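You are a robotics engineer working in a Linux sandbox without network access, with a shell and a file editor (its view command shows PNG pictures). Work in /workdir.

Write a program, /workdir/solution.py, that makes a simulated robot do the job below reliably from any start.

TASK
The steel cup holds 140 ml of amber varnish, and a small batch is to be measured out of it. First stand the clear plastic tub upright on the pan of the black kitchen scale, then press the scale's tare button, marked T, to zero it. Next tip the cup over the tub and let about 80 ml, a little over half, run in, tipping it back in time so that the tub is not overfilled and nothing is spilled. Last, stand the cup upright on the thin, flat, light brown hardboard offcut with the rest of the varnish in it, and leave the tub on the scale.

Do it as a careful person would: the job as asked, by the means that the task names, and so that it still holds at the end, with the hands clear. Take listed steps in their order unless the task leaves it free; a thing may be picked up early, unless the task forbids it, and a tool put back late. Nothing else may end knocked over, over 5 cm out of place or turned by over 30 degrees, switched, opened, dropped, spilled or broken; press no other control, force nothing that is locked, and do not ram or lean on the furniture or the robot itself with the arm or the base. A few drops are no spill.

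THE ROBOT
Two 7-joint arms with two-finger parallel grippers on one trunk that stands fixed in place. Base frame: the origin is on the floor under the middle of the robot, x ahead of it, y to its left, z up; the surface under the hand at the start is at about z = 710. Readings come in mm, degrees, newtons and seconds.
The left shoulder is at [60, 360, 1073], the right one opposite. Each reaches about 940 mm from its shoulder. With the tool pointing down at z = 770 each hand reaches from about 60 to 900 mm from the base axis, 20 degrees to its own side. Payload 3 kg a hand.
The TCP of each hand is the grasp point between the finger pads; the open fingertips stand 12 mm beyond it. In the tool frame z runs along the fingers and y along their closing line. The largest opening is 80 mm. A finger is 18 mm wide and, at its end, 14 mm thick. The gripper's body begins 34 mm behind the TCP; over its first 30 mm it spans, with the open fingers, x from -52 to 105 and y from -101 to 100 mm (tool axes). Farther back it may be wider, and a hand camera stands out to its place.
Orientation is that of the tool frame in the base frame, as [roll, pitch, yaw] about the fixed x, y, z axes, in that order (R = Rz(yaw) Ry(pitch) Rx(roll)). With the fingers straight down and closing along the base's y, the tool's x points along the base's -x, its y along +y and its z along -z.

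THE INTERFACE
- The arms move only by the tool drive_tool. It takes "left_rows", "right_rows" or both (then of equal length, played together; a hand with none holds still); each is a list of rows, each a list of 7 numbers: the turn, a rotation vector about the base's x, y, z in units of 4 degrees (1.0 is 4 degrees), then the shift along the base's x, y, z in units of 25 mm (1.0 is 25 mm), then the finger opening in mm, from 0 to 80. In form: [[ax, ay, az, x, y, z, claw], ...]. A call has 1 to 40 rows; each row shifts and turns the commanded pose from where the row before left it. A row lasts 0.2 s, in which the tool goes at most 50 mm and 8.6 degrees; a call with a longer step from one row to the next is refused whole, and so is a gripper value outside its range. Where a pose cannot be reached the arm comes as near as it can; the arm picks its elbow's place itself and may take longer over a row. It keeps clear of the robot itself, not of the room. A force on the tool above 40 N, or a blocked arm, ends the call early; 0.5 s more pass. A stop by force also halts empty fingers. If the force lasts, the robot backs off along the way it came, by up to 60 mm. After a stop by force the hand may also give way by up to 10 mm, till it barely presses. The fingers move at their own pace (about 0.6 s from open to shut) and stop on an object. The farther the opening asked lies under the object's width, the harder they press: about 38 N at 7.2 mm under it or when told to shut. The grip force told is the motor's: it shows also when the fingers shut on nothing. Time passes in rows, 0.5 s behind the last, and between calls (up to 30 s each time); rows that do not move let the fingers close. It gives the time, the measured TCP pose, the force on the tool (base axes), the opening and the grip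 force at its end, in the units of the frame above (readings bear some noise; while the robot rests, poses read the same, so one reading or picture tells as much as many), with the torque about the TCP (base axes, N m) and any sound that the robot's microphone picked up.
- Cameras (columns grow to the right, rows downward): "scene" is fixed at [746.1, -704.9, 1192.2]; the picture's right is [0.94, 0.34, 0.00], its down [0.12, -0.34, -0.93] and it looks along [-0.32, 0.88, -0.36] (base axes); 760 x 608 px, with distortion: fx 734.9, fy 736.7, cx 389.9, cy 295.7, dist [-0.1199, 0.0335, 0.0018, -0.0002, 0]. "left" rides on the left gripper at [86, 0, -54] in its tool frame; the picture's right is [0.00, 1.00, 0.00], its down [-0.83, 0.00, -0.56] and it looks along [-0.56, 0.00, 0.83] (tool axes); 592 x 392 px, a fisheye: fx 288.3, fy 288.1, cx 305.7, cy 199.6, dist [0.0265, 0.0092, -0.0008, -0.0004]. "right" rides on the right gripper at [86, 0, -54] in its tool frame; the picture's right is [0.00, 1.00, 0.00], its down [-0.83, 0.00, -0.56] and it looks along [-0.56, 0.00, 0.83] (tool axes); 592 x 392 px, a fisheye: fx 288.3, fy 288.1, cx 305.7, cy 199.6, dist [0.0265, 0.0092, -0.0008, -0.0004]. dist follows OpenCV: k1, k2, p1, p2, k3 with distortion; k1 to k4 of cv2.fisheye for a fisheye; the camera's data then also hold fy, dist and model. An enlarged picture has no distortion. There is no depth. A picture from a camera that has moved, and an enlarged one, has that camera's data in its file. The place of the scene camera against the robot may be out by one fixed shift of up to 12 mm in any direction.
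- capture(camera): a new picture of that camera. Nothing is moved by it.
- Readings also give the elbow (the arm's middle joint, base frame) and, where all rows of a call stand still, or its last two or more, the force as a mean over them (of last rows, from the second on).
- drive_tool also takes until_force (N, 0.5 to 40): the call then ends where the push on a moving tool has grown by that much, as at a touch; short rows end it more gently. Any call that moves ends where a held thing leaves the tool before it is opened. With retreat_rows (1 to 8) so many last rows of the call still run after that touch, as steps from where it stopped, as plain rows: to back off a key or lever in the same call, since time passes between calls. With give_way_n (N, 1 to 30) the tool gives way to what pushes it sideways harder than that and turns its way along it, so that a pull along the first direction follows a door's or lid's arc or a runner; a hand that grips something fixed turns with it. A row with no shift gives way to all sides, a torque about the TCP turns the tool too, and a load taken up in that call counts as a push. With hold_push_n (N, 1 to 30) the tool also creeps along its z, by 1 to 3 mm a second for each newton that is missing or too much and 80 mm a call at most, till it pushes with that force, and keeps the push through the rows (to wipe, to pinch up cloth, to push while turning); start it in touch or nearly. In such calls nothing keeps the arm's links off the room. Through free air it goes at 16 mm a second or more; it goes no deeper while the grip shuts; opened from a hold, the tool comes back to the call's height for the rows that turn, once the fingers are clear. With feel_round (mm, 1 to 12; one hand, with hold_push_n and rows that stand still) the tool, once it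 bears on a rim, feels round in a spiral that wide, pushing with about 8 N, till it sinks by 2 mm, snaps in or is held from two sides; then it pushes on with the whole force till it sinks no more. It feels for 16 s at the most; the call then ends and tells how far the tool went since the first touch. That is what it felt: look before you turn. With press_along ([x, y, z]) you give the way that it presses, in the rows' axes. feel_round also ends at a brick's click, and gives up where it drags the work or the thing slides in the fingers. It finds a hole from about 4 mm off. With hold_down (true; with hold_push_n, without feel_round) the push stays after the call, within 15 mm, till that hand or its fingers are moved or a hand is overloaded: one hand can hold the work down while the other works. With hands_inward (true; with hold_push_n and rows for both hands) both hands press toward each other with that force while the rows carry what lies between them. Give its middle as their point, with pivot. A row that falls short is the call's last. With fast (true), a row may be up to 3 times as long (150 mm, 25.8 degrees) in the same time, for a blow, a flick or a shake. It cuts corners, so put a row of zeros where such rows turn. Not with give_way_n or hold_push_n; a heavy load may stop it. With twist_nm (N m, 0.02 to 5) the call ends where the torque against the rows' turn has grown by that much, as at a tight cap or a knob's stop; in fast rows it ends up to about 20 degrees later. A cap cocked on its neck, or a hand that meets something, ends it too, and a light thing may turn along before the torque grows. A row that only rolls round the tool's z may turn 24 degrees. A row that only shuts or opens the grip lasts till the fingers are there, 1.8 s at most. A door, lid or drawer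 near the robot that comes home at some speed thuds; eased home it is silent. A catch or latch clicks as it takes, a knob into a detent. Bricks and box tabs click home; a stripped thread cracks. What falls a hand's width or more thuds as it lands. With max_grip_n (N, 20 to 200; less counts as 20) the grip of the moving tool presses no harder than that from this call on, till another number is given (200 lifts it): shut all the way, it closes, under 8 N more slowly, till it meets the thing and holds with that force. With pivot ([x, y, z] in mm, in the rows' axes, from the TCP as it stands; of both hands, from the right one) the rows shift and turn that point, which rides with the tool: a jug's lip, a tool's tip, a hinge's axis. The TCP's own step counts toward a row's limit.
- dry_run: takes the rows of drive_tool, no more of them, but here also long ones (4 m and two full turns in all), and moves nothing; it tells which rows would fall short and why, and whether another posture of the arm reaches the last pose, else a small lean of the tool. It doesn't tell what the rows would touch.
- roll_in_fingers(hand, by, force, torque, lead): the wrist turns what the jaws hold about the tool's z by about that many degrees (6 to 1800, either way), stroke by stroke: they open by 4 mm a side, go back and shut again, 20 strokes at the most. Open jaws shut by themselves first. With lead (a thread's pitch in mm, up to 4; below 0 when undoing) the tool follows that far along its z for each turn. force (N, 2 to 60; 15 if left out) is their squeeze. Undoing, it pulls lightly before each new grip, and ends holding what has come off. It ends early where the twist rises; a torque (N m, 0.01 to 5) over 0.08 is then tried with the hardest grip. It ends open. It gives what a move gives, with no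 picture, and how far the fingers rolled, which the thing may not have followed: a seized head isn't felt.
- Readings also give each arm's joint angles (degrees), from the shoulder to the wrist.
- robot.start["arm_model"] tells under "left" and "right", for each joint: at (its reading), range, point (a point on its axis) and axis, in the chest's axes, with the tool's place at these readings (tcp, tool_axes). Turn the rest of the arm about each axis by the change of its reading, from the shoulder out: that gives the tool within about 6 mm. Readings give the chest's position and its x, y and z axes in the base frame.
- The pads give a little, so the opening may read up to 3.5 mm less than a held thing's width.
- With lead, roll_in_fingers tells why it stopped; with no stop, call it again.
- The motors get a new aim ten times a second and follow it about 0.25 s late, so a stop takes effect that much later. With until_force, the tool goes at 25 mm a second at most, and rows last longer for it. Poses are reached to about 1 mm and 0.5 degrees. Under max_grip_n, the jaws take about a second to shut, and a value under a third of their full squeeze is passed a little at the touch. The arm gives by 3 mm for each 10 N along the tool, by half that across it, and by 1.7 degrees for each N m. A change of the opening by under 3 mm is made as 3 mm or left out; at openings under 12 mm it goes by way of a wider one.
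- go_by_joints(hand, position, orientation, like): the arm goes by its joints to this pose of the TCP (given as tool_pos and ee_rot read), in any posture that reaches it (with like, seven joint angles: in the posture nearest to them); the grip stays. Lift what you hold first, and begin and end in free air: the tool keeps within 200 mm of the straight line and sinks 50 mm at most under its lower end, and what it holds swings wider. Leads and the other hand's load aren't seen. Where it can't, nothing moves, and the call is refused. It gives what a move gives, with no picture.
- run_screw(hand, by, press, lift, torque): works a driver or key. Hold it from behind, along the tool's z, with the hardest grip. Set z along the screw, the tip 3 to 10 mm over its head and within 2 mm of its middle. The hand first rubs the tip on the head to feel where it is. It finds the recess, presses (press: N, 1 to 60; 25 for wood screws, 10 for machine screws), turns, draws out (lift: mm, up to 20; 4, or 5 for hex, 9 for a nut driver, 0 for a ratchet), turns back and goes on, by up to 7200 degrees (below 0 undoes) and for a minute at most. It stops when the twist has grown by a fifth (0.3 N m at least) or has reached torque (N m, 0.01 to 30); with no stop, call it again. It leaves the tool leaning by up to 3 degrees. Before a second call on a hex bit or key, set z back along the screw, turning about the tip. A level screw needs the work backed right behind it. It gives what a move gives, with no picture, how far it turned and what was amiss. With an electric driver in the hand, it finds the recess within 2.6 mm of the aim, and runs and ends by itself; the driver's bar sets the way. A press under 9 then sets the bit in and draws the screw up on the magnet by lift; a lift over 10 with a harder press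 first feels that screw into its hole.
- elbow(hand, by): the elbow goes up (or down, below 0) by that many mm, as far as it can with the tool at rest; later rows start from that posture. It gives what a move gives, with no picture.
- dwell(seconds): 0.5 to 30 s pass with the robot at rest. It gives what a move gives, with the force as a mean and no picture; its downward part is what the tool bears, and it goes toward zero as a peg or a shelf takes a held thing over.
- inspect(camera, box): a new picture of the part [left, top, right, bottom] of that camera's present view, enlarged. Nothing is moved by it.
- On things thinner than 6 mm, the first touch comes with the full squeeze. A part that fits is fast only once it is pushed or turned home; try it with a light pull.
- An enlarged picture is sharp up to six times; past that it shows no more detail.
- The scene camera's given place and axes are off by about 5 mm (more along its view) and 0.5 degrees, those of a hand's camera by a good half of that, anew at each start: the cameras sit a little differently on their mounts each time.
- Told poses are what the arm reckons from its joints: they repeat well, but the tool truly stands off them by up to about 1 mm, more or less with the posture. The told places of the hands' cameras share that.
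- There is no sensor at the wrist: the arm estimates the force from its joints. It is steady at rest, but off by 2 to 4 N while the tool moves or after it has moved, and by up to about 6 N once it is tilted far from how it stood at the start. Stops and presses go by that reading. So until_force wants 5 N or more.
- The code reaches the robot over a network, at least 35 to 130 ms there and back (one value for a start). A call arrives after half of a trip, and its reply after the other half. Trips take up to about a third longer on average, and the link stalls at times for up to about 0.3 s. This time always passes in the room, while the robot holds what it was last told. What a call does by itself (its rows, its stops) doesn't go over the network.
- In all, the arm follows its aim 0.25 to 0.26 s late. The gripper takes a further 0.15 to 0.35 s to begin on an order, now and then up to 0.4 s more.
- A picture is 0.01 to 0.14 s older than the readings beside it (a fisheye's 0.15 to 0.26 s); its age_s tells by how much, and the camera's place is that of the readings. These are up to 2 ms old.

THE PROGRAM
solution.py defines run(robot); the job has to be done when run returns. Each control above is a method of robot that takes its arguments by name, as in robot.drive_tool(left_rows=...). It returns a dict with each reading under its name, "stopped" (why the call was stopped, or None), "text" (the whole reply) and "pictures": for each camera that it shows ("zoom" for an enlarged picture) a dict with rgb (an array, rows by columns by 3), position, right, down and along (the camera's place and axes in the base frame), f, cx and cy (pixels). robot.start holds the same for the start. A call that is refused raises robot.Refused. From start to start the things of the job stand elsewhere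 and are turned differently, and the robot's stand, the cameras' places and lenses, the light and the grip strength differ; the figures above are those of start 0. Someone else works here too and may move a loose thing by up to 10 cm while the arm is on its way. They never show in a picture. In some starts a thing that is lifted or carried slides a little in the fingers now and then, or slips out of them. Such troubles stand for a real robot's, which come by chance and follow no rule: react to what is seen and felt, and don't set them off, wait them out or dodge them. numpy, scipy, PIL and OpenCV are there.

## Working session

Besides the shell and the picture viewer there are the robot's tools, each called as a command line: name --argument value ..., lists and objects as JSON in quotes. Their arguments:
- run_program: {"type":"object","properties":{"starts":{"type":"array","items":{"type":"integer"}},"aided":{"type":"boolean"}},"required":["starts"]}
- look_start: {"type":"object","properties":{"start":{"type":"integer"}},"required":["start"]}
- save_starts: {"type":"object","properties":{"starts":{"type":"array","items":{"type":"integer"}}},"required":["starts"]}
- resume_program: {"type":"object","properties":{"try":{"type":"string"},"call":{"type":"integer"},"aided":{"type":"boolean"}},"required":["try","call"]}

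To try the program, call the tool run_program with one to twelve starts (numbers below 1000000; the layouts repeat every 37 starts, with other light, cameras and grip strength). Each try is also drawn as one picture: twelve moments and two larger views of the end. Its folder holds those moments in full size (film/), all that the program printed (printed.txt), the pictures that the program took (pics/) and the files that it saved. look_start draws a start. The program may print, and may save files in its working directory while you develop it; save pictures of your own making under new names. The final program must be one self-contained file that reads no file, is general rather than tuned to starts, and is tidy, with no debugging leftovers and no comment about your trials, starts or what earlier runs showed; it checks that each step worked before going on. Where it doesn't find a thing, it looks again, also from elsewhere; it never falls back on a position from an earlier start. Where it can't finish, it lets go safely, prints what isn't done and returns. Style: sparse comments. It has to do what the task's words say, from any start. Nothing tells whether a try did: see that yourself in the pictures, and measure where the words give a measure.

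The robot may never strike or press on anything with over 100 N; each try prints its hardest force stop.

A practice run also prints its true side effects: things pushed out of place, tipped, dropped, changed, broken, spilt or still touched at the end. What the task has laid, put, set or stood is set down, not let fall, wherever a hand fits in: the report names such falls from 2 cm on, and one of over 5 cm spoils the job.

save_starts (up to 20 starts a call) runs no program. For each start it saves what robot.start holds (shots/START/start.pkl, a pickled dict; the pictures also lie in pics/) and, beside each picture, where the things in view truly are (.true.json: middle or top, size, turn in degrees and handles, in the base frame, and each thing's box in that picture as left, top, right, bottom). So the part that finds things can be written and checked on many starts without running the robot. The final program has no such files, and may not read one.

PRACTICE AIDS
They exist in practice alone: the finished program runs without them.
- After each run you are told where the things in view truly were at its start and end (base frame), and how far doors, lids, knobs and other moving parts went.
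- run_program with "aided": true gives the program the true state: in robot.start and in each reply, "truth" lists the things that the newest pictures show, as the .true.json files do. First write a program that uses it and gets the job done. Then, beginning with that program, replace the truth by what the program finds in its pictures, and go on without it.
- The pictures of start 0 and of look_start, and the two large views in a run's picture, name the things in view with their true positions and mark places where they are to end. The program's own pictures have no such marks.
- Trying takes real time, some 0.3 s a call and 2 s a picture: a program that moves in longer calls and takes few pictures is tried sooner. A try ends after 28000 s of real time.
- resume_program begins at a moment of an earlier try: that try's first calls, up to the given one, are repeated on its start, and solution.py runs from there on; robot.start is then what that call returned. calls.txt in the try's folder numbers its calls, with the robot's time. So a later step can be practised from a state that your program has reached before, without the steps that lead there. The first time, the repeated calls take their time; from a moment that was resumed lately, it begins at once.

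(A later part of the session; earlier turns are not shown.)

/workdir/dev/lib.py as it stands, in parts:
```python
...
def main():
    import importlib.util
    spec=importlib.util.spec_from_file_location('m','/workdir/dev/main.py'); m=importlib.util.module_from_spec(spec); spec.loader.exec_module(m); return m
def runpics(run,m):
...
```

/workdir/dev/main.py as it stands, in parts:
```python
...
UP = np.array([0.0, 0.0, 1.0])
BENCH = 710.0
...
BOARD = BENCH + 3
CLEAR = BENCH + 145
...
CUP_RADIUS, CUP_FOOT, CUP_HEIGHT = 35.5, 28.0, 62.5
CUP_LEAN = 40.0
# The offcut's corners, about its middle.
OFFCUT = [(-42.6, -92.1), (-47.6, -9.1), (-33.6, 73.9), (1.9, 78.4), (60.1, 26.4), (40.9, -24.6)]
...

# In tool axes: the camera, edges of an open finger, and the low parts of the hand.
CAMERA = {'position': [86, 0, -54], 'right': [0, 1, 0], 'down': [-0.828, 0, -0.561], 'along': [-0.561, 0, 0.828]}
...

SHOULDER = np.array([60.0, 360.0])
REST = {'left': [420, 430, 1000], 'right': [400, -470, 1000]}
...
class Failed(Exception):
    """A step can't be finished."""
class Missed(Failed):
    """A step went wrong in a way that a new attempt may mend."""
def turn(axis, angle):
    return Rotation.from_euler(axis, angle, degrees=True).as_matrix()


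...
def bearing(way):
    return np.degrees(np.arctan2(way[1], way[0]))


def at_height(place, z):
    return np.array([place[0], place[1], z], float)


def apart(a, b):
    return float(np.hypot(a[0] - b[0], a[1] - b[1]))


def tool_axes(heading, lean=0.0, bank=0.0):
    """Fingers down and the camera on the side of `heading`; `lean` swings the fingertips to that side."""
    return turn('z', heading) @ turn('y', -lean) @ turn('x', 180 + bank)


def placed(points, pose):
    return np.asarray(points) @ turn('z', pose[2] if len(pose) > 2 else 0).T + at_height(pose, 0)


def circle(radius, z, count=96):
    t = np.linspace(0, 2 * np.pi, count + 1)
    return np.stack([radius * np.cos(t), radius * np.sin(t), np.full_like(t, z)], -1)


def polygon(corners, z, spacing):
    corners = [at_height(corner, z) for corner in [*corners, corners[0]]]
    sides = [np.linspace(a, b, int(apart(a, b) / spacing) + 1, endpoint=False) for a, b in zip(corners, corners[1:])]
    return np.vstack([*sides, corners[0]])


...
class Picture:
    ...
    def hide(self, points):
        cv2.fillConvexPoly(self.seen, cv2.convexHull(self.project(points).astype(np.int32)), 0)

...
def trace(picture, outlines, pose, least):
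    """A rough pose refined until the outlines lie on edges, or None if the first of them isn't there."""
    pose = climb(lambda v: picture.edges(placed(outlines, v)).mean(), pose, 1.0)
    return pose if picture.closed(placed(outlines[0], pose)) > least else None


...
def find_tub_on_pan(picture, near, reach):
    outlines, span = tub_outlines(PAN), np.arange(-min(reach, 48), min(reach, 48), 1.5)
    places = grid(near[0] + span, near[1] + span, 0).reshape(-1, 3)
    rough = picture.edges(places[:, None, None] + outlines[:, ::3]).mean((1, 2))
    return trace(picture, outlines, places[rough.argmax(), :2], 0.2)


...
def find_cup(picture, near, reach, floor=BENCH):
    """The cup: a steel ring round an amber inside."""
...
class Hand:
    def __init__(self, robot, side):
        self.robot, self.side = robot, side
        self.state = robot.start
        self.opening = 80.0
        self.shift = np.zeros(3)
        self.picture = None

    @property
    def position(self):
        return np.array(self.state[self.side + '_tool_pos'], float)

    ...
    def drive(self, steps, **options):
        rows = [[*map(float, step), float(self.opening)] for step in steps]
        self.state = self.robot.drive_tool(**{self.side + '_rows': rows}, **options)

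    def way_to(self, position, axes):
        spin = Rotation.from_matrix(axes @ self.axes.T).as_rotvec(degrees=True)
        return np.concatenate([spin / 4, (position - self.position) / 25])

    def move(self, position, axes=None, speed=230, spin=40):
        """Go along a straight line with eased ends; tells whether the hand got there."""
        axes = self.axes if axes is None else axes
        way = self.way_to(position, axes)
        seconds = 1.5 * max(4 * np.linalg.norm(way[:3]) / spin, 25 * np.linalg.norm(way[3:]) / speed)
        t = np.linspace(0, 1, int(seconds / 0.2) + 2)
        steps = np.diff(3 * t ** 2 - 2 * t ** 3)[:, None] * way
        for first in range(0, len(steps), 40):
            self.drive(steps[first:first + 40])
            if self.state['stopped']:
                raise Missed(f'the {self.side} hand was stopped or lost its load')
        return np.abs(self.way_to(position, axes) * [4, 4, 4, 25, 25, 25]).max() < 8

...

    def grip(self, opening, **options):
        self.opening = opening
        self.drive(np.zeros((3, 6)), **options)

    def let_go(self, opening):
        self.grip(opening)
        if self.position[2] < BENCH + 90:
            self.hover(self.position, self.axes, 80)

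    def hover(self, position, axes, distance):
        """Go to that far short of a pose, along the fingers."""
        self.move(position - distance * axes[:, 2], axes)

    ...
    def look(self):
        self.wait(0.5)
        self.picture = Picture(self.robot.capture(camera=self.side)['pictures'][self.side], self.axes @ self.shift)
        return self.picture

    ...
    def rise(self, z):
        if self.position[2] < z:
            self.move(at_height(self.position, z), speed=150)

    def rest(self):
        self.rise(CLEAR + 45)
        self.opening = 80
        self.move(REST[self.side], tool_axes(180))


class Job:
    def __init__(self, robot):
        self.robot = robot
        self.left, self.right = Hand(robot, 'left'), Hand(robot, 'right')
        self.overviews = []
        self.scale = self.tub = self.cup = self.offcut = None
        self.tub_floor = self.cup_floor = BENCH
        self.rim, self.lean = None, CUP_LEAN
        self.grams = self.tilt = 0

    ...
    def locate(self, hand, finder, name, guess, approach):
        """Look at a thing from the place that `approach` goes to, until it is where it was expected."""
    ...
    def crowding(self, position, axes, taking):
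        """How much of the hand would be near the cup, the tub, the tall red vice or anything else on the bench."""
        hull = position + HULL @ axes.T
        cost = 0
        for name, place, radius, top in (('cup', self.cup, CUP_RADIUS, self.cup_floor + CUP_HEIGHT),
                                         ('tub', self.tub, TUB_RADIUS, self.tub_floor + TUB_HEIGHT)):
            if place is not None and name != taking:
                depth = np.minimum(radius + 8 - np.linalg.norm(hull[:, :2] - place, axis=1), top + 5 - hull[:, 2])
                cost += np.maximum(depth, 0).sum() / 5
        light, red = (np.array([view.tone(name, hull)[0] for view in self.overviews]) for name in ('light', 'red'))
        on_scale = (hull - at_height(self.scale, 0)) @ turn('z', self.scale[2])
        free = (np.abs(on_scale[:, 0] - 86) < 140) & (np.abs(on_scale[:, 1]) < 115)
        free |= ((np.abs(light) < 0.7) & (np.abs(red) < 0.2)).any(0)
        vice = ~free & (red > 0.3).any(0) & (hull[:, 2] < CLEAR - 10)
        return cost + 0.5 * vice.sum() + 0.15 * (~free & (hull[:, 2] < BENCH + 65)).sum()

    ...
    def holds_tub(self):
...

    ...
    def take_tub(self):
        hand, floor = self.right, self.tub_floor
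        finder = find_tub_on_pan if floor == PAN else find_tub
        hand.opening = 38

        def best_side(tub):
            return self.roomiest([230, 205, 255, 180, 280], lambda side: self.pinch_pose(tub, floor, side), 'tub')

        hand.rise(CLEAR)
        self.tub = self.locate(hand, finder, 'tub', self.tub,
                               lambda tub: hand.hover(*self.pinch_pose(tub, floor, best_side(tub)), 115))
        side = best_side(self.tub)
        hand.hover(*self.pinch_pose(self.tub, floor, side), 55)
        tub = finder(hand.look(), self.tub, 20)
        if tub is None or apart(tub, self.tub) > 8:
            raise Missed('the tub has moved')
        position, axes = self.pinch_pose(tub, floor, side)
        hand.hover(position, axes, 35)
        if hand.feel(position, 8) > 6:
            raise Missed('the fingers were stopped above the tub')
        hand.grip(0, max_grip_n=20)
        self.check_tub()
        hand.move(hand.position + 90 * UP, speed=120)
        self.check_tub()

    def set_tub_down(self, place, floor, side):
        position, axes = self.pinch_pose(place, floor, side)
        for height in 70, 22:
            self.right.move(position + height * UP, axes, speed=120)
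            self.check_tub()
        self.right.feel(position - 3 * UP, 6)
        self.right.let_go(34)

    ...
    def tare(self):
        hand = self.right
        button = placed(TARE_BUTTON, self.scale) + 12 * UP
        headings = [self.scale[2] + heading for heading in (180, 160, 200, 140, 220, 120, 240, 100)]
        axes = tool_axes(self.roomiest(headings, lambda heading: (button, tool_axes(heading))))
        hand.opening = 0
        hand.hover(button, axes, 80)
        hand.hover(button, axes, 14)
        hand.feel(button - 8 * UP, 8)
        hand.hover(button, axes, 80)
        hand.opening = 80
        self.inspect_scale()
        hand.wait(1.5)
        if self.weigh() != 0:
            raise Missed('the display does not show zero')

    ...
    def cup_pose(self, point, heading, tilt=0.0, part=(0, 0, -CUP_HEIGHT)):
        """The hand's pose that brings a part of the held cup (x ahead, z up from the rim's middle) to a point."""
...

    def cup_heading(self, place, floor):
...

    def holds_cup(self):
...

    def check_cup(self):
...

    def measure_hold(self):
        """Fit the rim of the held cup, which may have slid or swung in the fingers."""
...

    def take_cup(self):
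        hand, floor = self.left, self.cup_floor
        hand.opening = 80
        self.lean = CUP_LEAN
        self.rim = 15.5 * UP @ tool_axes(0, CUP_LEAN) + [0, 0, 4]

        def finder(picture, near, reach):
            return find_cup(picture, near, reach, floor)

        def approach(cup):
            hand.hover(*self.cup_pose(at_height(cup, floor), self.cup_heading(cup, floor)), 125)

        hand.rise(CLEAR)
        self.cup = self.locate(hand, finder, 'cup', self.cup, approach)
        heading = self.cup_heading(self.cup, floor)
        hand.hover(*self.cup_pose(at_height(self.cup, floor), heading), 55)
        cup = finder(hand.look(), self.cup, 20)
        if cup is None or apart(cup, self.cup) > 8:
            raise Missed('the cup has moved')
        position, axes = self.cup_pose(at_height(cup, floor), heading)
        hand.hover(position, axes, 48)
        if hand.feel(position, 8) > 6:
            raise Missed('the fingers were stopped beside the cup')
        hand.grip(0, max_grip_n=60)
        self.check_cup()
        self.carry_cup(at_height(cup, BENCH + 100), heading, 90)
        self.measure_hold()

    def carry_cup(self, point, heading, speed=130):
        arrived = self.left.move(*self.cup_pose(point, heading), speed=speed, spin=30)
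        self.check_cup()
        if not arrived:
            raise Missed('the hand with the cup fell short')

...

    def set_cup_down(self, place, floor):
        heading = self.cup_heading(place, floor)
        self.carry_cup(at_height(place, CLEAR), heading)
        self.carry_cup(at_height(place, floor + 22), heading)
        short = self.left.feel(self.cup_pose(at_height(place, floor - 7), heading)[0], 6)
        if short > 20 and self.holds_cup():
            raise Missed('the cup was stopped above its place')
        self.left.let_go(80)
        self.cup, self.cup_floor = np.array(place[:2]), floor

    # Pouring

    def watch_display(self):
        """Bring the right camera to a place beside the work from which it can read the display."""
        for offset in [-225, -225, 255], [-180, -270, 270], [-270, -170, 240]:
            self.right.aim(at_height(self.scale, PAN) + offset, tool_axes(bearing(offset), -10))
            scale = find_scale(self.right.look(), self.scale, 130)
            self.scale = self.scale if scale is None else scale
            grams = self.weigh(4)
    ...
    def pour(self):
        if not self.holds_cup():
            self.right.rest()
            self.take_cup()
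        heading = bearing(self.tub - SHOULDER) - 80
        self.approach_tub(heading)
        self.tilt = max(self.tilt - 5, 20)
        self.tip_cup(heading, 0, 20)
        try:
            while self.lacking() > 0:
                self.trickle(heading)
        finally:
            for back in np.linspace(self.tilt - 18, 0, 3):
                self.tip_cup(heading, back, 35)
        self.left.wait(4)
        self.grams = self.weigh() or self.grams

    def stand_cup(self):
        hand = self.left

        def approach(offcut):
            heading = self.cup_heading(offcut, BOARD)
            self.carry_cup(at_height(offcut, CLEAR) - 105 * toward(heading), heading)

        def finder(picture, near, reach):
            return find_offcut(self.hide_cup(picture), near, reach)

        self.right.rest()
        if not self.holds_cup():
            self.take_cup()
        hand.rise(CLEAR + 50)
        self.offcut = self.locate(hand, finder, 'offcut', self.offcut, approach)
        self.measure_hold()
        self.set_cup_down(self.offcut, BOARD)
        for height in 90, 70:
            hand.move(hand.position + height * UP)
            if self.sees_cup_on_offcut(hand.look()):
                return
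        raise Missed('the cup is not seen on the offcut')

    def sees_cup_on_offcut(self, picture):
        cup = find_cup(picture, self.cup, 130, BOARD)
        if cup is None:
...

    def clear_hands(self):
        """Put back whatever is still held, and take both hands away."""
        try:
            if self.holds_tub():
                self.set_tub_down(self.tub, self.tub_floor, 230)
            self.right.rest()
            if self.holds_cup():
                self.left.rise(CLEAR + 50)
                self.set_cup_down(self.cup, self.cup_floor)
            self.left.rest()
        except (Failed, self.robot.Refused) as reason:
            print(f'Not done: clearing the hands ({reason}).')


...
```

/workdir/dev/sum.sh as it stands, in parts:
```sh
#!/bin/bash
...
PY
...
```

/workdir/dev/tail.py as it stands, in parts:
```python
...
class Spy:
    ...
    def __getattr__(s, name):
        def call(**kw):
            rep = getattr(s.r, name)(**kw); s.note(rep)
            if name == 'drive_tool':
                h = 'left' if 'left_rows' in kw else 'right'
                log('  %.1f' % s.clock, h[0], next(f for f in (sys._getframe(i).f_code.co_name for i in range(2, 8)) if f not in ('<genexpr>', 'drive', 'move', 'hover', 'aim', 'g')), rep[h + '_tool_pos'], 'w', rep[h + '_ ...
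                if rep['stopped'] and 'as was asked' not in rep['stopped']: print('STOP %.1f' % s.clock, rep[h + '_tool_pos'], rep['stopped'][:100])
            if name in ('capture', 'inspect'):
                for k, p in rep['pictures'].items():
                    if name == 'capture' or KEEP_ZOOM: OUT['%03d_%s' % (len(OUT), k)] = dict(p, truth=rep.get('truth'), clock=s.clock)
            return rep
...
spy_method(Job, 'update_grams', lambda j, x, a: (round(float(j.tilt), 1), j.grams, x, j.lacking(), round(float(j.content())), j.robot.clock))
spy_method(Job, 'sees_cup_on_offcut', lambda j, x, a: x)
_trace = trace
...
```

```bash
cd /workdir && cp dev/main.py dev/main_v2.py && python3 - <<'E'
s=open('dev/main.py').read()
def rep(a,b,n=1):
    global s
    assert s.count(a)==n,(a,s.count(a))
    s=s.replace(a,b)
def between(a,b,new):
    global s
    i=s.index(a); j=s.index(b,i); s=s[:i]+new+s[j:]

rep("""CUP_LEAN = 40.0
""","""# The hand's lean when it holds the cup, and where the middle of the rim then lies in tool axes.
CUP_LEAN, CUP_HOLD = 40.0, np.array([10.0, 0.0, -7.9])
""")
rep("and the low parts of the hand.","and the underside of the hand with a margin.")
rep("""        self.picture = None

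    @property
    def position""","""        self.picture = None
        self.stops = []

    @property
    def position""")
between("    def move(self, position","    def grip(",'''    def halt(self, reason):
        self.stops.append((self.position, self.axes))
        raise Missed(f'the {self.side} hand {reason}')

    def move(self, position, axes=None, speed=230, spin=40):
        """Go along a straight line with eased ends; tells whether the hand got there."""
        axes = self.axes if axes is None else axes
        heading = bearing(self.axes[:, 0]) % 360
        if abs(bearing(axes[:, 0]) % 360 - heading) > 160:
            # A wide turn goes by way of the middle of the wrist's range.
            self.glide((self.position + position) / 2, turn('z', 180 - heading) @ self.axes, speed, spin)
        self.glide(position, axes, speed, spin)
        return np.abs(self.way_to(position, axes) * [4, 4, 4, 25, 25, 25]).max() < 8

    def glide(self, position, axes, speed, spin):
        way = self.way_to(position, axes)
        seconds = 1.5 * max(4 * np.linalg.norm(way[:3]) / spin, 25 * np.linalg.norm(way[3:]) / speed)
        t = np.linspace(0, 1, int(seconds / 0.2) + 2)
        steps = np.diff(3 * t ** 2 - 2 * t ** 3)[:, None] * way
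        for first in range(0, len(steps), 40):
            self.drive(steps[first:first + 40])
            if self.state['stopped']:
                self.halt('was stopped or lost its load')

    def feel(self, position, force, slack):
        """Go slowly until something is touched, which must not happen more than `slack` short of the position."""
        way = self.way_to(position, self.axes)
        count = int(25 * np.linalg.norm(way) / 3.5) + 1
        self.drive([way / count] * count, until_force=force)
        if np.linalg.norm(position - self.position) > slack:
            self.halt('met something on its way')

''')
between("    def let_go(","    def hover(",'''    def let_go(self, opening):
        self.grip(opening)
        self.rise(CLEAR)

''')
rep("""        self.rim, self.lean = None, CUP_LEAN
""","""        self.rim, self.lean, self.heading = CUP_HOLD, CUP_LEAN, None
""")
rep("""        light, red = (np.array([view""","""        for stop, stop_axes in self.left.stops + self.right.stops:
            cost += 5 * (apart(stop, position) < 90 and stop[2] < CLEAR and stop_axes[:, 0] @ axes[:, 0] > 0.97)
        light, red = (np.array([view""")
rep("the tub, the tall red vice or anything else on the bench.","the tub, an earlier stop, the tall red vice or other things.")
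rep("""        if hand.feel(position, 8) > 6:
            raise Missed('the fingers were stopped above the tub')
""","""        hand.feel(position, 8, 6)
""")
rep("self.right.feel(position - 3 * UP, 6)","self.right.feel(position - 3 * UP, 6, 25)")
rep("hand.feel(button - 8 * UP, 8)","hand.feel(button - 8 * UP, 8, 14)")
between("    def take_cup(","    def carry_cup(",'''    def secure_cup(self):
        """Put the cup back for a new grip if it has slid far in the fingers."""
        self.measure_hold()
        if np.linalg.norm(self.rim - CUP_HOLD) > 10 or abs(self.lean - CUP_LEAN) > 15:
            self.set_cup_down(self.cup, self.cup_floor, self.heading)
            raise Missed('the cup keeps sliding in the fingers')

    def take_cup(self):
        hand, floor = self.left, self.cup_floor
        hand.opening = 80
        self.rim, self.lean = CUP_HOLD, CUP_LEAN

        def finder(picture, near, reach):
            return find_cup(picture, near, reach, floor)

        def approach(cup):
            hand.hover(*self.cup_pose(at_height(cup, floor), self.cup_heading(cup, floor)), 125)

        hand.rise(CLEAR)
        self.cup = self.locate(hand, finder, 'cup', self.cup, approach)
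        self.heading = self.cup_heading(self.cup, floor)
        hand.hover(*self.cup_pose(at_height(self.cup, floor), self.heading), 55)
        cup = finder(hand.look(), self.cup, 20)
        if cup is None or apart(cup, self.cup) > 8:
            raise Missed('the cup has moved')
        position, axes = self.cup_pose(at_height(cup, floor), self.heading)
        hand.hover(position, axes, 48)
        hand.feel(position, 8, 6)
        hand.grip(0, max_grip_n=60)
        self.check_cup()
        self.carry_cup(at_height(cup, BENCH + 100), self.heading, 90)
        self.secure_cup()

''')
between("    def set_cup_down(","    # Pouring",'''    def set_cup_down(self, place, floor, heading):
        if apart(self.left.position, place) > 40:
            self.carry_cup(at_height(place, CLEAR), heading)
        self.carry_cup(at_height(place, floor + 25), heading, 90)
        self.left.feel(self.cup_pose(at_height(place, floor - 7), heading)[0], 6, 13)
        self.cup, self.cup_floor, self.heading = np.array(place[:2]), floor, heading
        self.left.let_go(80)

''')
rep("""            self.measure_hold()
            tub = find_tub_on_pan(self.hide_cup""","""            self.secure_cup()
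            tub = find_tub_on_pan(self.hide_cup""")
between("""        self.right.rest()
        if not self.holds_cup():
            self.take_cup()
        hand.rise(CLEAR + 50)""","    def clear_hands(",'''        self.right.rest()
        if not self.holds_cup():
            if self.cup_floor == BOARD and self.cup_is_placed():
                return
            self.take_cup()
        hand.rise(CLEAR + 50)
        self.offcut = self.locate(hand, finder, 'offcut', self.offcut, approach)
        self.measure_hold()
        self.set_cup_down(self.offcut, BOARD, self.cup_heading(self.offcut, BOARD))
        if not self.cup_is_placed():
            raise Missed('the cup is not seen on the offcut')

    def cup_is_placed(self):
        for height in 90, 160:
            self.left.hover(*self.cup_pose(at_height(self.cup, BOARD + height), self.heading), 80)
            picture = self.left.look()
            cup = find_cup(picture, self.cup, 130, BOARD)
            if cup is not None:
                picture.hide(placed([*circle(CUP_RADIUS + 2, BOARD + CUP_HEIGHT), *circle(CUP_FOOT + 2, BOARD)], cup))
                offcut = trace(picture, [polygon(OFFCUT, BOARD, 3.0)], self.offcut, 0.1)
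                if offcut is not None and apart(cup, offcut) < 15:
                    return True
        return False

    # The whole

    def recover(self):
        for hand, holding, opening in (self.left, self.holds_cup(), 80), (self.right, self.holds_tub(), 38):
            if not holding:
                hand.let_go(opening)
            hand.rise(CLEAR)

    def attempt(self, step):
        for number in range(8):
            try:
                if number:
                    self.recover()
                return step()
            except Missed as miss:
                reason = miss
        raise Failed(reason)

''')
rep("self.set_cup_down(self.cup, self.cup_floor)\n            self.left.rest()","self.set_cup_down(self.cup, self.cup_floor, self.heading)\n            self.left.rest()")
open('dev/main.py','w').write(s)
t=open('dev/tail.py').read()
t=t.replace("'sees_cup_on_offcut'","'cup_is_placed'").replace("('<genexpr>', 'drive', 'move', 'hover', 'aim', 'g')","('<genexpr>', 'call', 'drive', 'glide', 'move', 'hover', 'aim', 'g')").replace("range(2, 8)","range(2, 10)")
open('dev/tail.py','w').write(t)
E
python3 -c "
import sys; sys.path.insert(0,'dev'); import main as m
print(15.5*m.UP@m.tool_axes(0,40)+[0,0,4])"; cat dev/main.py dev/tail.py > solution.py; awk 'length>120' dev/main.py
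```

```text
[ 9.96320795e+00  1.45410751e-15 -7.87368887e+00]
HULL = np.array([[x, y, z] for x, z in [(33, -30), (0, -25), (-40, -25), (-60, -40), (-65, -70), (-70, -100), (-75, -130)]
```

```bash
cd /workdir && python3 - <<'E'
s=open('dev/main.py').read()
old=s[s.index("HULL = np.array("):s.index("SHOULDER =")]
new='''HULL = np.array([[x, y, z] for y in np.linspace(-125, 125, 21)
                 for x, z in [(33, -30), (0, -25), (-40, -25), (-60, -40), (-65, -70), (-70, -100), (-75, -130)]]
                + [[x, y, -30] for x in (-70, 70, 105) for y in (-20, 0, 20)])

'''
open('dev/main.py','w').write(s.replace(old,new))
E
cat dev/main.py dev/tail.py > solution.py
```

```text
(no output)
```

run_program --starts '[22,32,16,11,34]' --aided true

```text
start 22: the program ran to its end; ended at 231 s after 200 calls; force stops 0; side effects: none; picture: runs/016_start22/film.png
truly, at the start (base frame, mm): clear plastic tub middle [524.0, -217.0, 732.0], turned -19.0 degrees; kitchen scale pan top [718.0, 70.0, 728.0], turned -90.0 degrees; kitchen scale tare button middle [614.0, 15.0, 729.0], slid to -0.0 (shut 0.0, open 2.0); steel varnish cup middle [474.0, -26.0, 742.0], turned -122.0 degrees; hardboard offcut middle [261.0, -39.0, 712.0], turned 18.0 degrees; vice jaw middle [532.0, 350.0, 780.0], slid to 0.0 (shut 0.0, open 80.0); cotton rag middle [573.0, -433.0, 715.0], its own corners [[658.0, -333.0, 711.0], [481.0, -339.0, 714.0], [482.0, -531.0, 713.0], [664.0, -529.0, 712.0]], 87% lying open; soldering station switch middle [743.0, -312.0, 744.0], turned to -22.0 degrees (shut -22.0, open 22.0); red test prod middle [655.0, -510.0, 718.0], turned 180.0 degrees; paint brush middle [780.0, 310.0, 718.0], turned -177.0 degrees; vice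 screw bar middle [532.0, 425.0, 756.0], turned to 0.0 degrees (shut 0.0, open 200.0); kitchen scale middle [700.0, 70.0, 719.0], turned -90.0 degrees; lid middle [900.0, 60.0, 829.0], turned -90.0 degrees; soldering station middle [820.0, -280.0, 752.0], turned 180.0 degrees; soldering iron middle [727.0, -155.0, 752.0], turned 180.0 degrees; soldering iron rest middle [740.0, -155.0, 737.0], turned 180.0 degrees
truly, at the end (base frame, mm): clear plastic tub middle [715.0, 66.0, 750.0], turned -30.0 degrees; kitchen scale pan top [718.0, 70.0, 728.0], turned -90.0 degrees; kitchen scale tare button middle [614.0, 15.0, 729.0], slid to -0.0 (shut 0.0, open 2.0); steel varnish cup middle [254.0, -36.0, 745.0], turned -118.0 degrees; hardboard offcut middle [261.0, -39.0, 712.0], turned 18.0 degrees; vice jaw middle [532.0, 350.0, 780.0], slid to 0.0 (shut 0.0, open 80.0); vice screw bar middle [532.0, 425.0, 756.0], turned to 0.0 degrees (shut 0.0, open 200.0); cotton rag middle [573.0, -433.0, 715.0], its own corners [[658.0, -333.0, 711.0], [481.0, -339.0, 714.0], [482.0, -531.0, 713.0], [664.0, -529.0, 712.0]], 87% lying open; lab oven heat dial middle [572.0, 740.0, 972.0], turned to -0.0 degrees (shut 0.0, open 270.0); red test prod middle [655.0, -510.0, 718.0], turned 180.0 degrees; wire brush middle [548.0, -739.0, 724.0], turned -94.0 degrees
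truly, parts that move: kitchen scale tare button slides from 0 (shut) to 2 (open) mm: -0 at the start, -0 to 1.5 on the way, -0 at the end; vice jaw slides from 0 (shut) to 80 (open) mm: 0 at the start, 0 to 0 on the way, 0 at the end; soldering station switch turns from -22 (shut) to 22 (open) degrees: -22 at the start, -22 to -22 on the way, -22 at the end; vice screw bar turns from 0 (shut) to 200 (open) degrees: 0 at the start, 0 to 0 on the way, 0 at the end; lab oven heat dial turns from 0 (shut) to 270 (open) degrees: -0 at the start, -0 to -0 on the way, -0 at the end
Done: the tub holds 95 g, about 73 ml.

start 32: the program ran to its end; ended at 255 s after 196 calls; force stops 0; side effects: none; picture: runs/016_start32/film.png
truly, at the start (base frame, mm): clear plastic tub middle [519.0, -252.0, 732.0], turned -70.0 degrees; kitchen scale pan top [718.0, 70.0, 728.0], turned -90.0 degrees; kitchen scale tare button middle [614.0, 15.0, 729.0], slid to -0.0 (shut 0.0, open 2.0); steel varnish cup middle [444.0, -19.0, 742.0], turned -9.0 degrees; hardboard offcut middle [368.0, 270.0, 712.0], turned -33.0 degrees; vice jaw middle [532.0, 350.0, 780.0], slid to 0.0 (shut 0.0, open 80.0); cotton rag middle [573.0, -433.0, 715.0], its own corners [[658.0, -333.0, 711.0], [481.0, -339.0, 714.0], [482.0, -531.0, 713.0], [664.0, -529.0, 712.0]], 87% lying open; vice screw bar middle [532.0, 425.0, 756.0], turned to 0.0 degrees (shut 0.0, open 200.0); soldering station switch middle [743.0, -312.0, 744.0], turned to -22.0 degrees (shut -22.0, open 22.0); paint brush middle [780.0, 310.0, 718.0], turned -177.0 degrees; soldering iron middle [727.0, -155.0, 752.0], turned 180.0 degrees; soldering iron rest middle [740.0, -155.0, 737.0], turned 180.0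 degrees; reel of solder middle [685.0, -65.0, 725.0], turned 180.0 degrees; red test prod middle [655.0, -510.0, 718.0], turned 180.0 degrees; soldering station middle [820.0, -280.0, 752.0], turned 180.0 degrees; kitchen scale middle [700.0, 70.0, 719.0], turned -90.0 degrees
truly, at the end (base frame, mm): clear plastic tub middle [726.0, 79.0, 750.0], turned -81.0 degrees; kitchen scale pan top [718.0, 70.0, 728.0], turned -90.0 degrees; kitchen scale tare button middle [614.0, 15.0, 729.0], slid to -0.0 (shut 0.0, open 2.0); steel varnish cup middle [368.0, 282.0, 745.0], turned -149.0 degrees; hardboard offcut middle [368.0, 270.0, 712.0], turned -33.0 degrees; vice jaw middle [532.0, 350.0, 780.0], slid to 0.0 (shut 0.0, open 80.0); vice screw bar middle [532.0, 425.0, 756.0], turned to 0.0 degrees (shut 0.0, open 200.0); cotton rag middle [573.0, -433.0, 715.0], its own corners [[658.0, -333.0, 711.0], [481.0, -339.0, 714.0], [482.0, -531.0, 713.0], [664.0, -529.0, 712.0]], 87% lying open; red test prod middle [655.0, -510.0, 718.0], turned 180.0 degrees; wire brush middle [548.0, -739.0, 724.0], turned -94.0 degrees
truly, parts that move: kitchen scale tare button slides from 0 (shut) to 2 (open) mm: -0 at the start, -0 to 1.6 on the way, -0 at the end; vice jaw slides from 0 (shut) to 80 (open) mm: 0 at the start, 0 to 0 on the way, 0 at the end; vice screw bar turns from 0 (shut) to 200 (open) degrees: 0 at the start, 0 to 0 on the way, 0 at the end; soldering station switch turns from -22 (shut) to 22 (open) degrees: -22 at the start, -22 to -22 on the way, -22 at the end
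STOP 85.1 [444.2, -17.0, 816.5] stopped in row 5 (left hand): the held thing left the tool; the commanded pose is now the measured o
MISSED: the left hand was stopped or lost its load
Done: the tub holds 92 g, about 71 ml.

start 16: the program ran to its end; ended at 228 s after 176 calls; force stops 0; side effects: none; picture: runs/016_start16/film.png
truly, at the start (base frame, mm): clear plastic tub middle [495.0, -281.0, 732.0], turned -14.0 degrees; kitchen scale pan top [718.0, 20.0, 728.0], turned -90.0 degrees; kitchen scale tare button middle [614.0, -35.0, 729.0], slid to -0.0 (shut 0.0, open 2.0); steel varnish cup middle [495.0, -37.0, 742.0], turned 113.0 degrees; hardboard offcut middle [361.0, 244.0, 712.0], turned 57.0 degrees; vice jaw middle [532.0, 300.0, 780.0], slid to 0.0 (shut 0.0, open 80.0); soldering iron middle [727.0, -205.0, 752.0], turned 180.0 degrees; soldering station switch middle [743.0, -362.0, 744.0], turned to -22.0 degrees (shut -22.0, open 22.0); soldering iron rest middle [740.0, -205.0, 737.0], turned 180.0 degrees; soldering station middle [820.0, -330.0, 752.0], turned 180.0 degrees; reel of solder middle [685.0, -115.0, 725.0], turned -180.0 degrees; vice screw bar middle [532.0, 375.0, 756.0], turned to 0.0 degrees (shut 0.0, open 200.0); kitchen scale middle [700.0, 20.0, 719.0], turned -90.0 degrees; cotton rag middle [573.0, -483.0, 715.0], its own corners [[658.0, -383.0, 711.0], [481.0, -389.0, 714.0], [482.0, -581.0, 713.0], [665.0, -579.0, 712.0]], 87% lying open; paint brush middle [780.0, 260.0, 718.0], turned -177.0 degrees; lid middle [900.0, 10.0, 829.0], turned -90.0 degrees
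truly, at the end (base frame, mm): clear plastic tub middle [715.0, 17.0, 750.0], turned -30.0 degrees; kitchen scale pan top [718.0, 20.0, 728.0], turned -90.0 degrees; kitchen scale tare button middle [614.0, -35.0, 729.0], slid to -0.0 (shut 0.0, open 2.0); steel varnish cup middle [352.0, 244.0, 745.0], turned -72.0 degrees; hardboard offcut middle [361.0, 244.0, 712.0], turned 57.0 degrees; vice screw bar middle [532.0, 375.0, 756.0], turned to 0.0 degrees (shut 0.0, open 200.0); vice jaw middle [532.0, 300.0, 780.0], slid to 0.0 (shut 0.0, open 80.0); lab oven heat dial middle [572.0, 690.0, 972.0], turned to -0.0 degrees (shut 0.0, open 270.0); cotton rag middle [573.0, -483.0, 715.0], its own corners [[658.0, -383.0, 711.0], [481.0, -389.0, 714.0], [482.0, -581.0, 713.0], [665.0, -579.0, 712.0]], 87% lying open; red test prod middle [655.0, -560.0, 718.0], turned 180.0 degrees; soldering station switch middle [743.0, -362.0, 744.0], turned to -22.0 degrees (shut -22.0, open 22.0)
truly, parts that move: kitchen scale tare button slides from 0 (shut) to 2 (open) mm: -0 at the start, -0 to 1.5 on the way, -0 at the end; vice jaw slides from 0 (shut) to 80 (open) mm: 0 at the start, 0 to 0 on the way, 0 at the end; soldering station switch turns from -22 (shut) to 22 (open) degrees: -22 at the start, -22 to -22 on the way, -22 at the end; vice screw bar turns from 0 (shut) to 200 (open) degrees: 0 at the start, 0 to 0 on the way, 0 at the end; lab oven heat dial turns from 0 (shut) to 270 (open) degrees: -0 at the start, -0 to -0 on the way, -0 at the end
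Done: the tub holds 92 g, about 71 ml.

start 11: the program ran to its end; ended at 236 s after 187 calls; force stops 0; side effects: none; picture: runs/016_start11/film.png
truly, at the start (base frame, mm): clear plastic tub middle [453.0, -46.0, 732.0], turned -89.0 degrees; kitchen scale pan top [718.0, 120.0, 728.0], turned -90.0 degrees; kitchen scale tare button middle [614.0, 65.0, 729.0], slid to -0.0 (shut 0.0, open 2.0); steel varnish cup middle [545.0, -158.0, 742.0], turned -146.0 degrees; hardboard offcut middle [360.0, 285.0, 712.0], turned 40.0 degrees; vice jaw middle [532.0, 400.0, 780.0], slid to 0.0 (shut 0.0, open 80.0); soldering station switch middle [743.0, -262.0, 744.0], turned to -22.0 degrees (shut -22.0, open 22.0); soldering iron middle [727.0, -105.0, 752.0], turned 180.0 degrees; soldering station middle [820.0, -230.0, 752.0], turned 180.0 degrees; soldering iron rest middle [740.0, -105.0, 737.0], turned 180.0 degrees; vice screw bar middle [532.0, 475.0, 756.0], turned to 0.0 degrees (shut 0.0, open 200.0); cotton rag middle [573.0, -383.0, 715.0], its own corners [[658.0, -283.0, 711.0], [481.0, -289.0, 714.0], [482.0, -481.0, 713.0], [664.0, -479.0, 712.0]], 87% lying open; reel of solder middle [685.0, -15.0, 725.0], turned 180.0 degrees; red test prod middle [655.0, -460.0, 718.0], turned 180.0 degrees; kitchen scale middle [700.0, 120.0, 719.0], turned -90.0 degrees; soldering station plug middle [1038.0, -230.0, 910.0], turned -90.0 degrees
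truly, at the end (base frame, mm): clear plastic tub middle [687.0, 130.0, 750.0], turned -103.0 degrees; kitchen scale pan top [718.0, 120.0, 728.0], turned -90.0 degrees; kitchen scale tare button middle [614.0, 65.0, 729.0], slid to -0.0 (shut 0.0, open 2.0); steel varnish cup middle [349.0, 287.0, 745.0], turned 43.0 degrees; hardboard offcut middle [360.0, 285.0, 712.0], turned 40.0 degrees; vice jaw middle [532.0, 400.0, 780.0], slid to 0.0 (shut 0.0, open 80.0); vice screw bar middle [532.0, 475.0, 756.0], turned to 0.0 degrees (shut 0.0, open 200.0); cotton rag middle [573.0, -383.0, 715.0], its own corners [[658.0, -283.0, 711.0], [481.0, -289.0, 714.0], [482.0, -481.0, 713.0], [664.0, -479.0, 712.0]], 87% lying open; lab oven heat dial middle [572.0, 790.0, 972.0], turned to -0.0 degrees (shut 0.0, open 270.0); red test prod middle [655.0, -460.0, 718.0], turned 180.0 degrees; wire brush middle [548.0, -689.0, 724.0], turned -94.0 degrees; growler switch middle [668.0, -696.0, 744.0], turned to -22.0 degrees (shut -22.0, open 22.0)
truly, parts that move: kitchen scale tare button slides from 0 (shut) to 2 (open) mm: -0 at the start, -0 to 1.5 on the way, -0 at the end; vice jaw slides from 0 (shut) to 80 (open) mm: 0 at the start, 0 to 0 on the way, 0 at the end; soldering station switch turns from -22 (shut) to 22 (open) degrees: -22 at the start, -22 to -22 on the way, -22 at the end; vice screw bar turns from 0 (shut) to 200 (open) degrees: 0 at the start, 0 to 0 on the way, 0 at the end; lab oven heat dial turns from 0 (shut) to 270 (open) degrees: -0 at the start, -0 to -0 on the way, -0 at the end; growler switch turns from -22 (shut) to 22 (open) degrees: -22 at the start, -22 to -22 on the way, -22 at the end
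Done: the tub holds 93 g, about 72 ml.

start 34: the program ran to its end; ended at 274 s after 201 calls; force stops 0; side effects: none; picture: runs/016_start34/film.png
truly, at the start (base frame, mm): clear plastic tub middle [480.0, -234.0, 732.0], turned -114.0 degrees; kitchen scale pan top [718.0, 70.0, 728.0], turned -90.0 degrees; kitchen scale tare button middle [614.0, 15.0, 729.0], slid to -0.0 (shut 0.0, open 2.0); steel varnish cup middle [512.0, -12.0, 742.0], turned -177.0 degrees; hardboard offcut middle [375.0, 202.0, 712.0], turned -58.0 degrees; vice jaw middle [532.0, 350.0, 780.0], slid to 0.0 (shut 0.0, open 80.0); cotton rag middle [573.0, -433.0, 715.0], its own corners [[658.0, -333.0, 711.0], [481.0, -339.0, 714.0], [482.0, -531.0, 713.0], [665.0, -529.0, 712.0]], 87% lying open; vice screw bar middle [532.0, 425.0, 756.0], turned to 0.0 degrees (shut 0.0, open 200.0); soldering station switch middle [743.0, -312.0, 744.0], turned to -22.0 degrees (shut -22.0, open 22.0); kitchen scale middle [700.0, 70.0, 719.0], turned -90.0 degrees; paint brush middle [780.0, 310.0, 718.0], turned -177.0 degrees; red test prod middle [655.0, -510.0, 718.0], turned 180.0 degrees; soldering iron middle [727.0, -155.0, 752.0], turned 180.0 degrees; soldering station middle [820.0, -280.0, 752.0], turned 180.0 degrees; soldering iron rest middle [740.0, -155.0, 737.0], turned 180.0 degrees; lid middle [900.0, 60.0, 829.0], turned -90.0 degrees
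truly, at the end (base frame, mm): clear plastic tub middle [717.0, 69.0, 750.0], turned -130.0 degrees; kitchen scale pan top [718.0, 70.0, 728.0], turned -90.0 degrees; kitchen scale tare button middle [614.0, 15.0, 729.0], slid to -0.0 (shut 0.0, open 2.0); steel varnish cup middle [378.0, 212.0, 745.0], turned 21.0 degrees; hardboard offcut middle [375.0, 202.0, 712.0], turned -58.0 degrees; vice jaw middle [532.0, 350.0, 780.0], slid to 0.0 (shut 0.0, open 80.0); vice screw bar middle [532.0, 425.0, 756.0], turned to 0.0 degrees (shut 0.0, open 200.0); cotton rag middle [573.0, -433.0, 715.0], its own corners [[658.0, -333.0, 711.0], [481.0, -339.0, 714.0], [482.0, -531.0, 713.0], [665.0, -529.0, 712.0]], 87% lying open; lab oven heat dial middle [572.0, 740.0, 972.0], turned to -0.0 degrees (shut 0.0, open 270.0); red test prod middle [655.0, -510.0, 718.0], turned 180.0 degrees; wire brush middle [548.0, -738.0, 724.0], turned -94.0 degrees
truly, parts that move: kitchen scale tare button slides from 0 (shut) to 2 (open) mm: -0 at the start, -0 to 1.5 on the way, -0 at the end; vice jaw slides from 0 (shut) to 80 (open) mm: 0 at the start, 0 to 0 on the way, 0 at the end; vice screw bar turns from 0 (shut) to 200 (open) degrees: 0 at the start, 0 to 0 on the way, 0 at the end; soldering station switch turns from -22 (shut) to 22 (open) degrees: -22 at the start, -22 to -22 on the way, -22 at the end; lab oven heat dial turns from 0 (shut) to 270 (open) degrees: -0 at the start, -0 to -0 on the way, -0 at the end
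Done: the tub holds 93 g, about 72 ml.
```

```bash
cd /workdir && bash dev/sum.sh 016; grep -n "find_tub\|set_tub\|take_tub\|let_go\|feel\|grip" runs/016_start11/log.txt | head -30 | cut -c1-200; grep "update_grams" runs/016_start22/log.txt | cut -c14- | tr '\n' ' '
```

```text
016_start11 {'scale': 2.3, 'tub': 2.3, 'tub_on_pan': 2.3, 'cup': 1.9, 'offcut': 2.5} none [('tub_on_pan', '2')] trace ['0.05', '0.77', '0.4', '0.18'] room ['0', '0', '0', '0', '0', '5', '5']
   hold [('8.6,0.3,-10.4', '39.2', '0'), ('8.7,0.3,-10.4', '39.0', '1'), ('8.3,0.3,-10.8', '39.1', '0')] tilt ['64.2'] unread 0 []
016_start16 {'scale': 2.5, 'tub': 1.5, 'tub_on_pan': 2.2, 'cup': 1.4, 'offcut': 1.8} none [('tub_on_pan', '2')] trace ['0.05', '0.86', '0.31', '0.36'] room ['0', '0', '0', '0', '0', '5', '5']
   hold [('13.9,-0.6,-8.8', '38.0', '1'), ('13.9,-0.7,-8.8', '38.3', '3'), ('13.9,-0.6,-9.2', '37.9', '2')] tilt ['61.4'] unread 0 []
016_start22 {'scale': 4.3, 'tub': 2.7, 'tub_on_pan': 4.3, 'cup': 0.5, 'offcut': 3.3} none [('tub_on_pan', '2')] trace ['0.05', '0.73', '0.47', '0.4'] room ['0', '0', '0', '1', '1', '0', '0']
   hold [('11.3,-0.1,-10.', '39.1', '0'), ('11.3,-0.,-10.', '38.7', '1'), ('13.7,-0.5,-10.5', '40.4', '3')] tilt ['67.0'] unread 0 []
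016_start32 {'scale': 2.2, 'tub': 2.9, 'tub_on_pan': 2.9, 'cup': 2.1, 'offcut': 3.7} none [('tub_on_pan', '2')] trace ['0.05', '0.63', '0.4', '0.36'] room ['0', '0', '0', '0', '0', '1', '1', '5', '5']
   hold [('10.1,-0.1,-10.5', '40.4', '0'), ('9.9,-0.2,-10.4', '39.0', '1'), ('12.3,0.4,-10.3', '41.5', '2')] tilt ['62.9'] unread 0 ['MISSED the left hand was stopped or lost its load']
016_start34 {'scale': 2.2, 'tub': 1.4, 'tub_on_pan': 1.7, 'cup': 0.8, 'offcut': 2.5} none [('tub_on_pan', '2'), ('offcut', '13')] trace ['0.01', '0.72', '0.24', '0.21'] room ['0', '0', '0', '0', '0', '4', '4', '4']
   hold [('10.3,0.2,-8.9', '39.6', '1'), ('10.4,0.1,-8.6', '42.1', '0'), ('10.3,0.2,-9.', '38.9', '3')] tilt ['67.5'] unread 0 []
5:find_tub pic 1 near [ 497.9 -189.6] 330 -> [451.3 -47.5] err [-1.7 -1.5]
13:find_tub_on_pan pic 2 near [716.3 118.7] 48 -> None err None
16:find_tub pic 3 near [451.3 -47.5] 130 -> [450.7 -46.2] err [-2.3 -0.2]
18:  22.2 r take_tub [417.9, -85.0, 796.8] w 38.4 F [0.8, 0.0, 1.9] q [ 33  18   4 150   2   6  75] 
19:find_tub pic 4 near [450.7 -46.2] 20 -> [451.9 -46.2] err [-1.1 -0.2]
20:  24.2 r take_tub [421.1, -82.8, 776.7] w 38.4 F [-0.5, 0.5, 0.9] q [ 32  22   5 148   2   3  74] 
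21:  26.8 r feel [423.3, -80.2, 741.5] w 38.4 F [0.8, -0.5, 0.6] q [ 33  29   4 145   2  -1  74] 
22:  29.1 r grip [423.8, -79.7, 743.4] w 3.6 F [0.7, -0.5, 3.7] q [ 33  29   4 146   2  -2  74] 
23:  30.9 r take_tub [424.2, -80.2, 831.9] w 3.4 F [1.2, -0.3, -1.2] q [ 32  12   5 149   4  12  73] 
26:  37.1 r set_tub_down [679.9, 93.8, 830.4] w 3.4 F [0.2, -0.6, 1.0] q [38 53 -2 74  2 46 91] 
27:  38.4 r set_tub_down [678.8, 93.9, 781.6] w 3.4 F [0.7, 1.0, 0.5] q [38 58 -2 73  2 41 90] 
28:  40.9 r feel [681.5, 95.1, 762.3] w 3.6 F [0.4, 0.3, 2.7] q [38 61 -2 72  3 40 90] stopped in row 8 (right hand): the force on the tool changed by as much as was asked; the 
29:  42.6 r grip [680.3, 94.4, 761.3] w 34.4 F [1.6, 0.8, 1.3] q [38 61 -2 72  2 40 90] 
35:find_tub_on_pan pic 6 near [716.5 118.4] 48 -> [711.8 116.2] err [-2.2 -0.8]
39:  54.1 r feel [613.2, 63.6, 741.4] w 0.0 F [0.4, -1.4, 3.3] q [32 54  6 87 -7 40 42] stopped in row 7 (right hand): the force on the tool changed by as much as was asked; the 
54:  81.6 l feel [545.0, -159.1, 760.3] w 80.0 F [0.7, 2.6, -0.6] q [27 58 16 81 35 50 62] 
55:  83.6 l grip [545.1, -158.9, 760.4] w 69.6 F [0.5, 2.7, -0.8] q [27 58 16 82 35 50 62] 
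64:find_tub_on_pan pic 12 near [717.8 116.9] 48 -> [686.7 128.8] err [-0.3 -1.2]
194:  224.3 l feel [349.5, 287.1, 763.0] w 69.2 F [0.3, -0.4, 2.7] q [  6  17  19 160 -90  44  -7] stopped in row 9 (left hand): the force on the tool changed by as much as was asked; the c
195:  225.7 l grip [349.5, 287.1, 762.9] w 80.0 F [0.4, -0.3, 2.9] q [  6  17  19 160 -90  44  -7] 
(20.0, 0, 0, 101, 168, 105.2) (24.0, 0, 0, 94, 157, 107.8) (28.0, 0, 0, 92, 145, 110.2) (32.0, 0, 0, 92, 133, 112.9) (36.0, 3, 3, 89, 125, 115.4) (40.0, 11, 8, 81, 121, 118.1) (44.0, 23, 12, 69, 122, 120.8) (44.0, 27, 4, 65, 126, 122.3) (48.0, 35, 8, 57, 122, 124.8) (52.0, 48, 13, 44, 123, 127.5) (52.0, 52, 4, 40, 127, 129.0) (55.3, 60, 8, 32, 126, 131.4) (55.3, 65, 5, 27, 131, 132.9) (55.3, 68, 3, 24, 134, 134.4) (57.3, 71, 3, 21, 131, 136.7) (59.1, 75, 4, 17, 130, 138.9) (59.1, 77, 2, 15, 132, 140.4) (60.3, 81, 4, 11, 132, 142.7) (60.3, 83, 2, 9, 134, 144.2) (60.3, 84, 1, 8, 135, 145.8) (61.0, 86, 2, 6, 135, 148.1) (61.0, 87, 1, 5, 136, 149.6) (61.0, 88, 1, 4, 137, 151.1) (61.0, 89, 1, 3, 138, 152.6) (61.0, 90, 1, 2, 139, 154.1) (61.0, 90, 0, 2, 139, 155.6) (61.5, 90, 0, 2, 138, 157.9) (62.0, 90, 0, 2, 136, 160.1) (62.5, 90, 0, 2, 135, 162.4) (63.0, 90, 0, 2, 134, 164.7) (63.5, 90, 0, 2, 132, 166.9) (64.0, 90, 0, 2, 131, 169.2) (64.5, 90, 0, 2, 129, 171.4) (65.0, 90, 0, 2, 128, 173.7) (65.5, 90, 0, 2, 126, 175.9) (66.0, 90, 0, 2, 125, 178.2) (66.5, 90, 0, 2, 123, 180.5) (67.0, 93, 3, -1, 125, 182.8) (67.0, 95, 2, -3, 127, 189.2) 
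```

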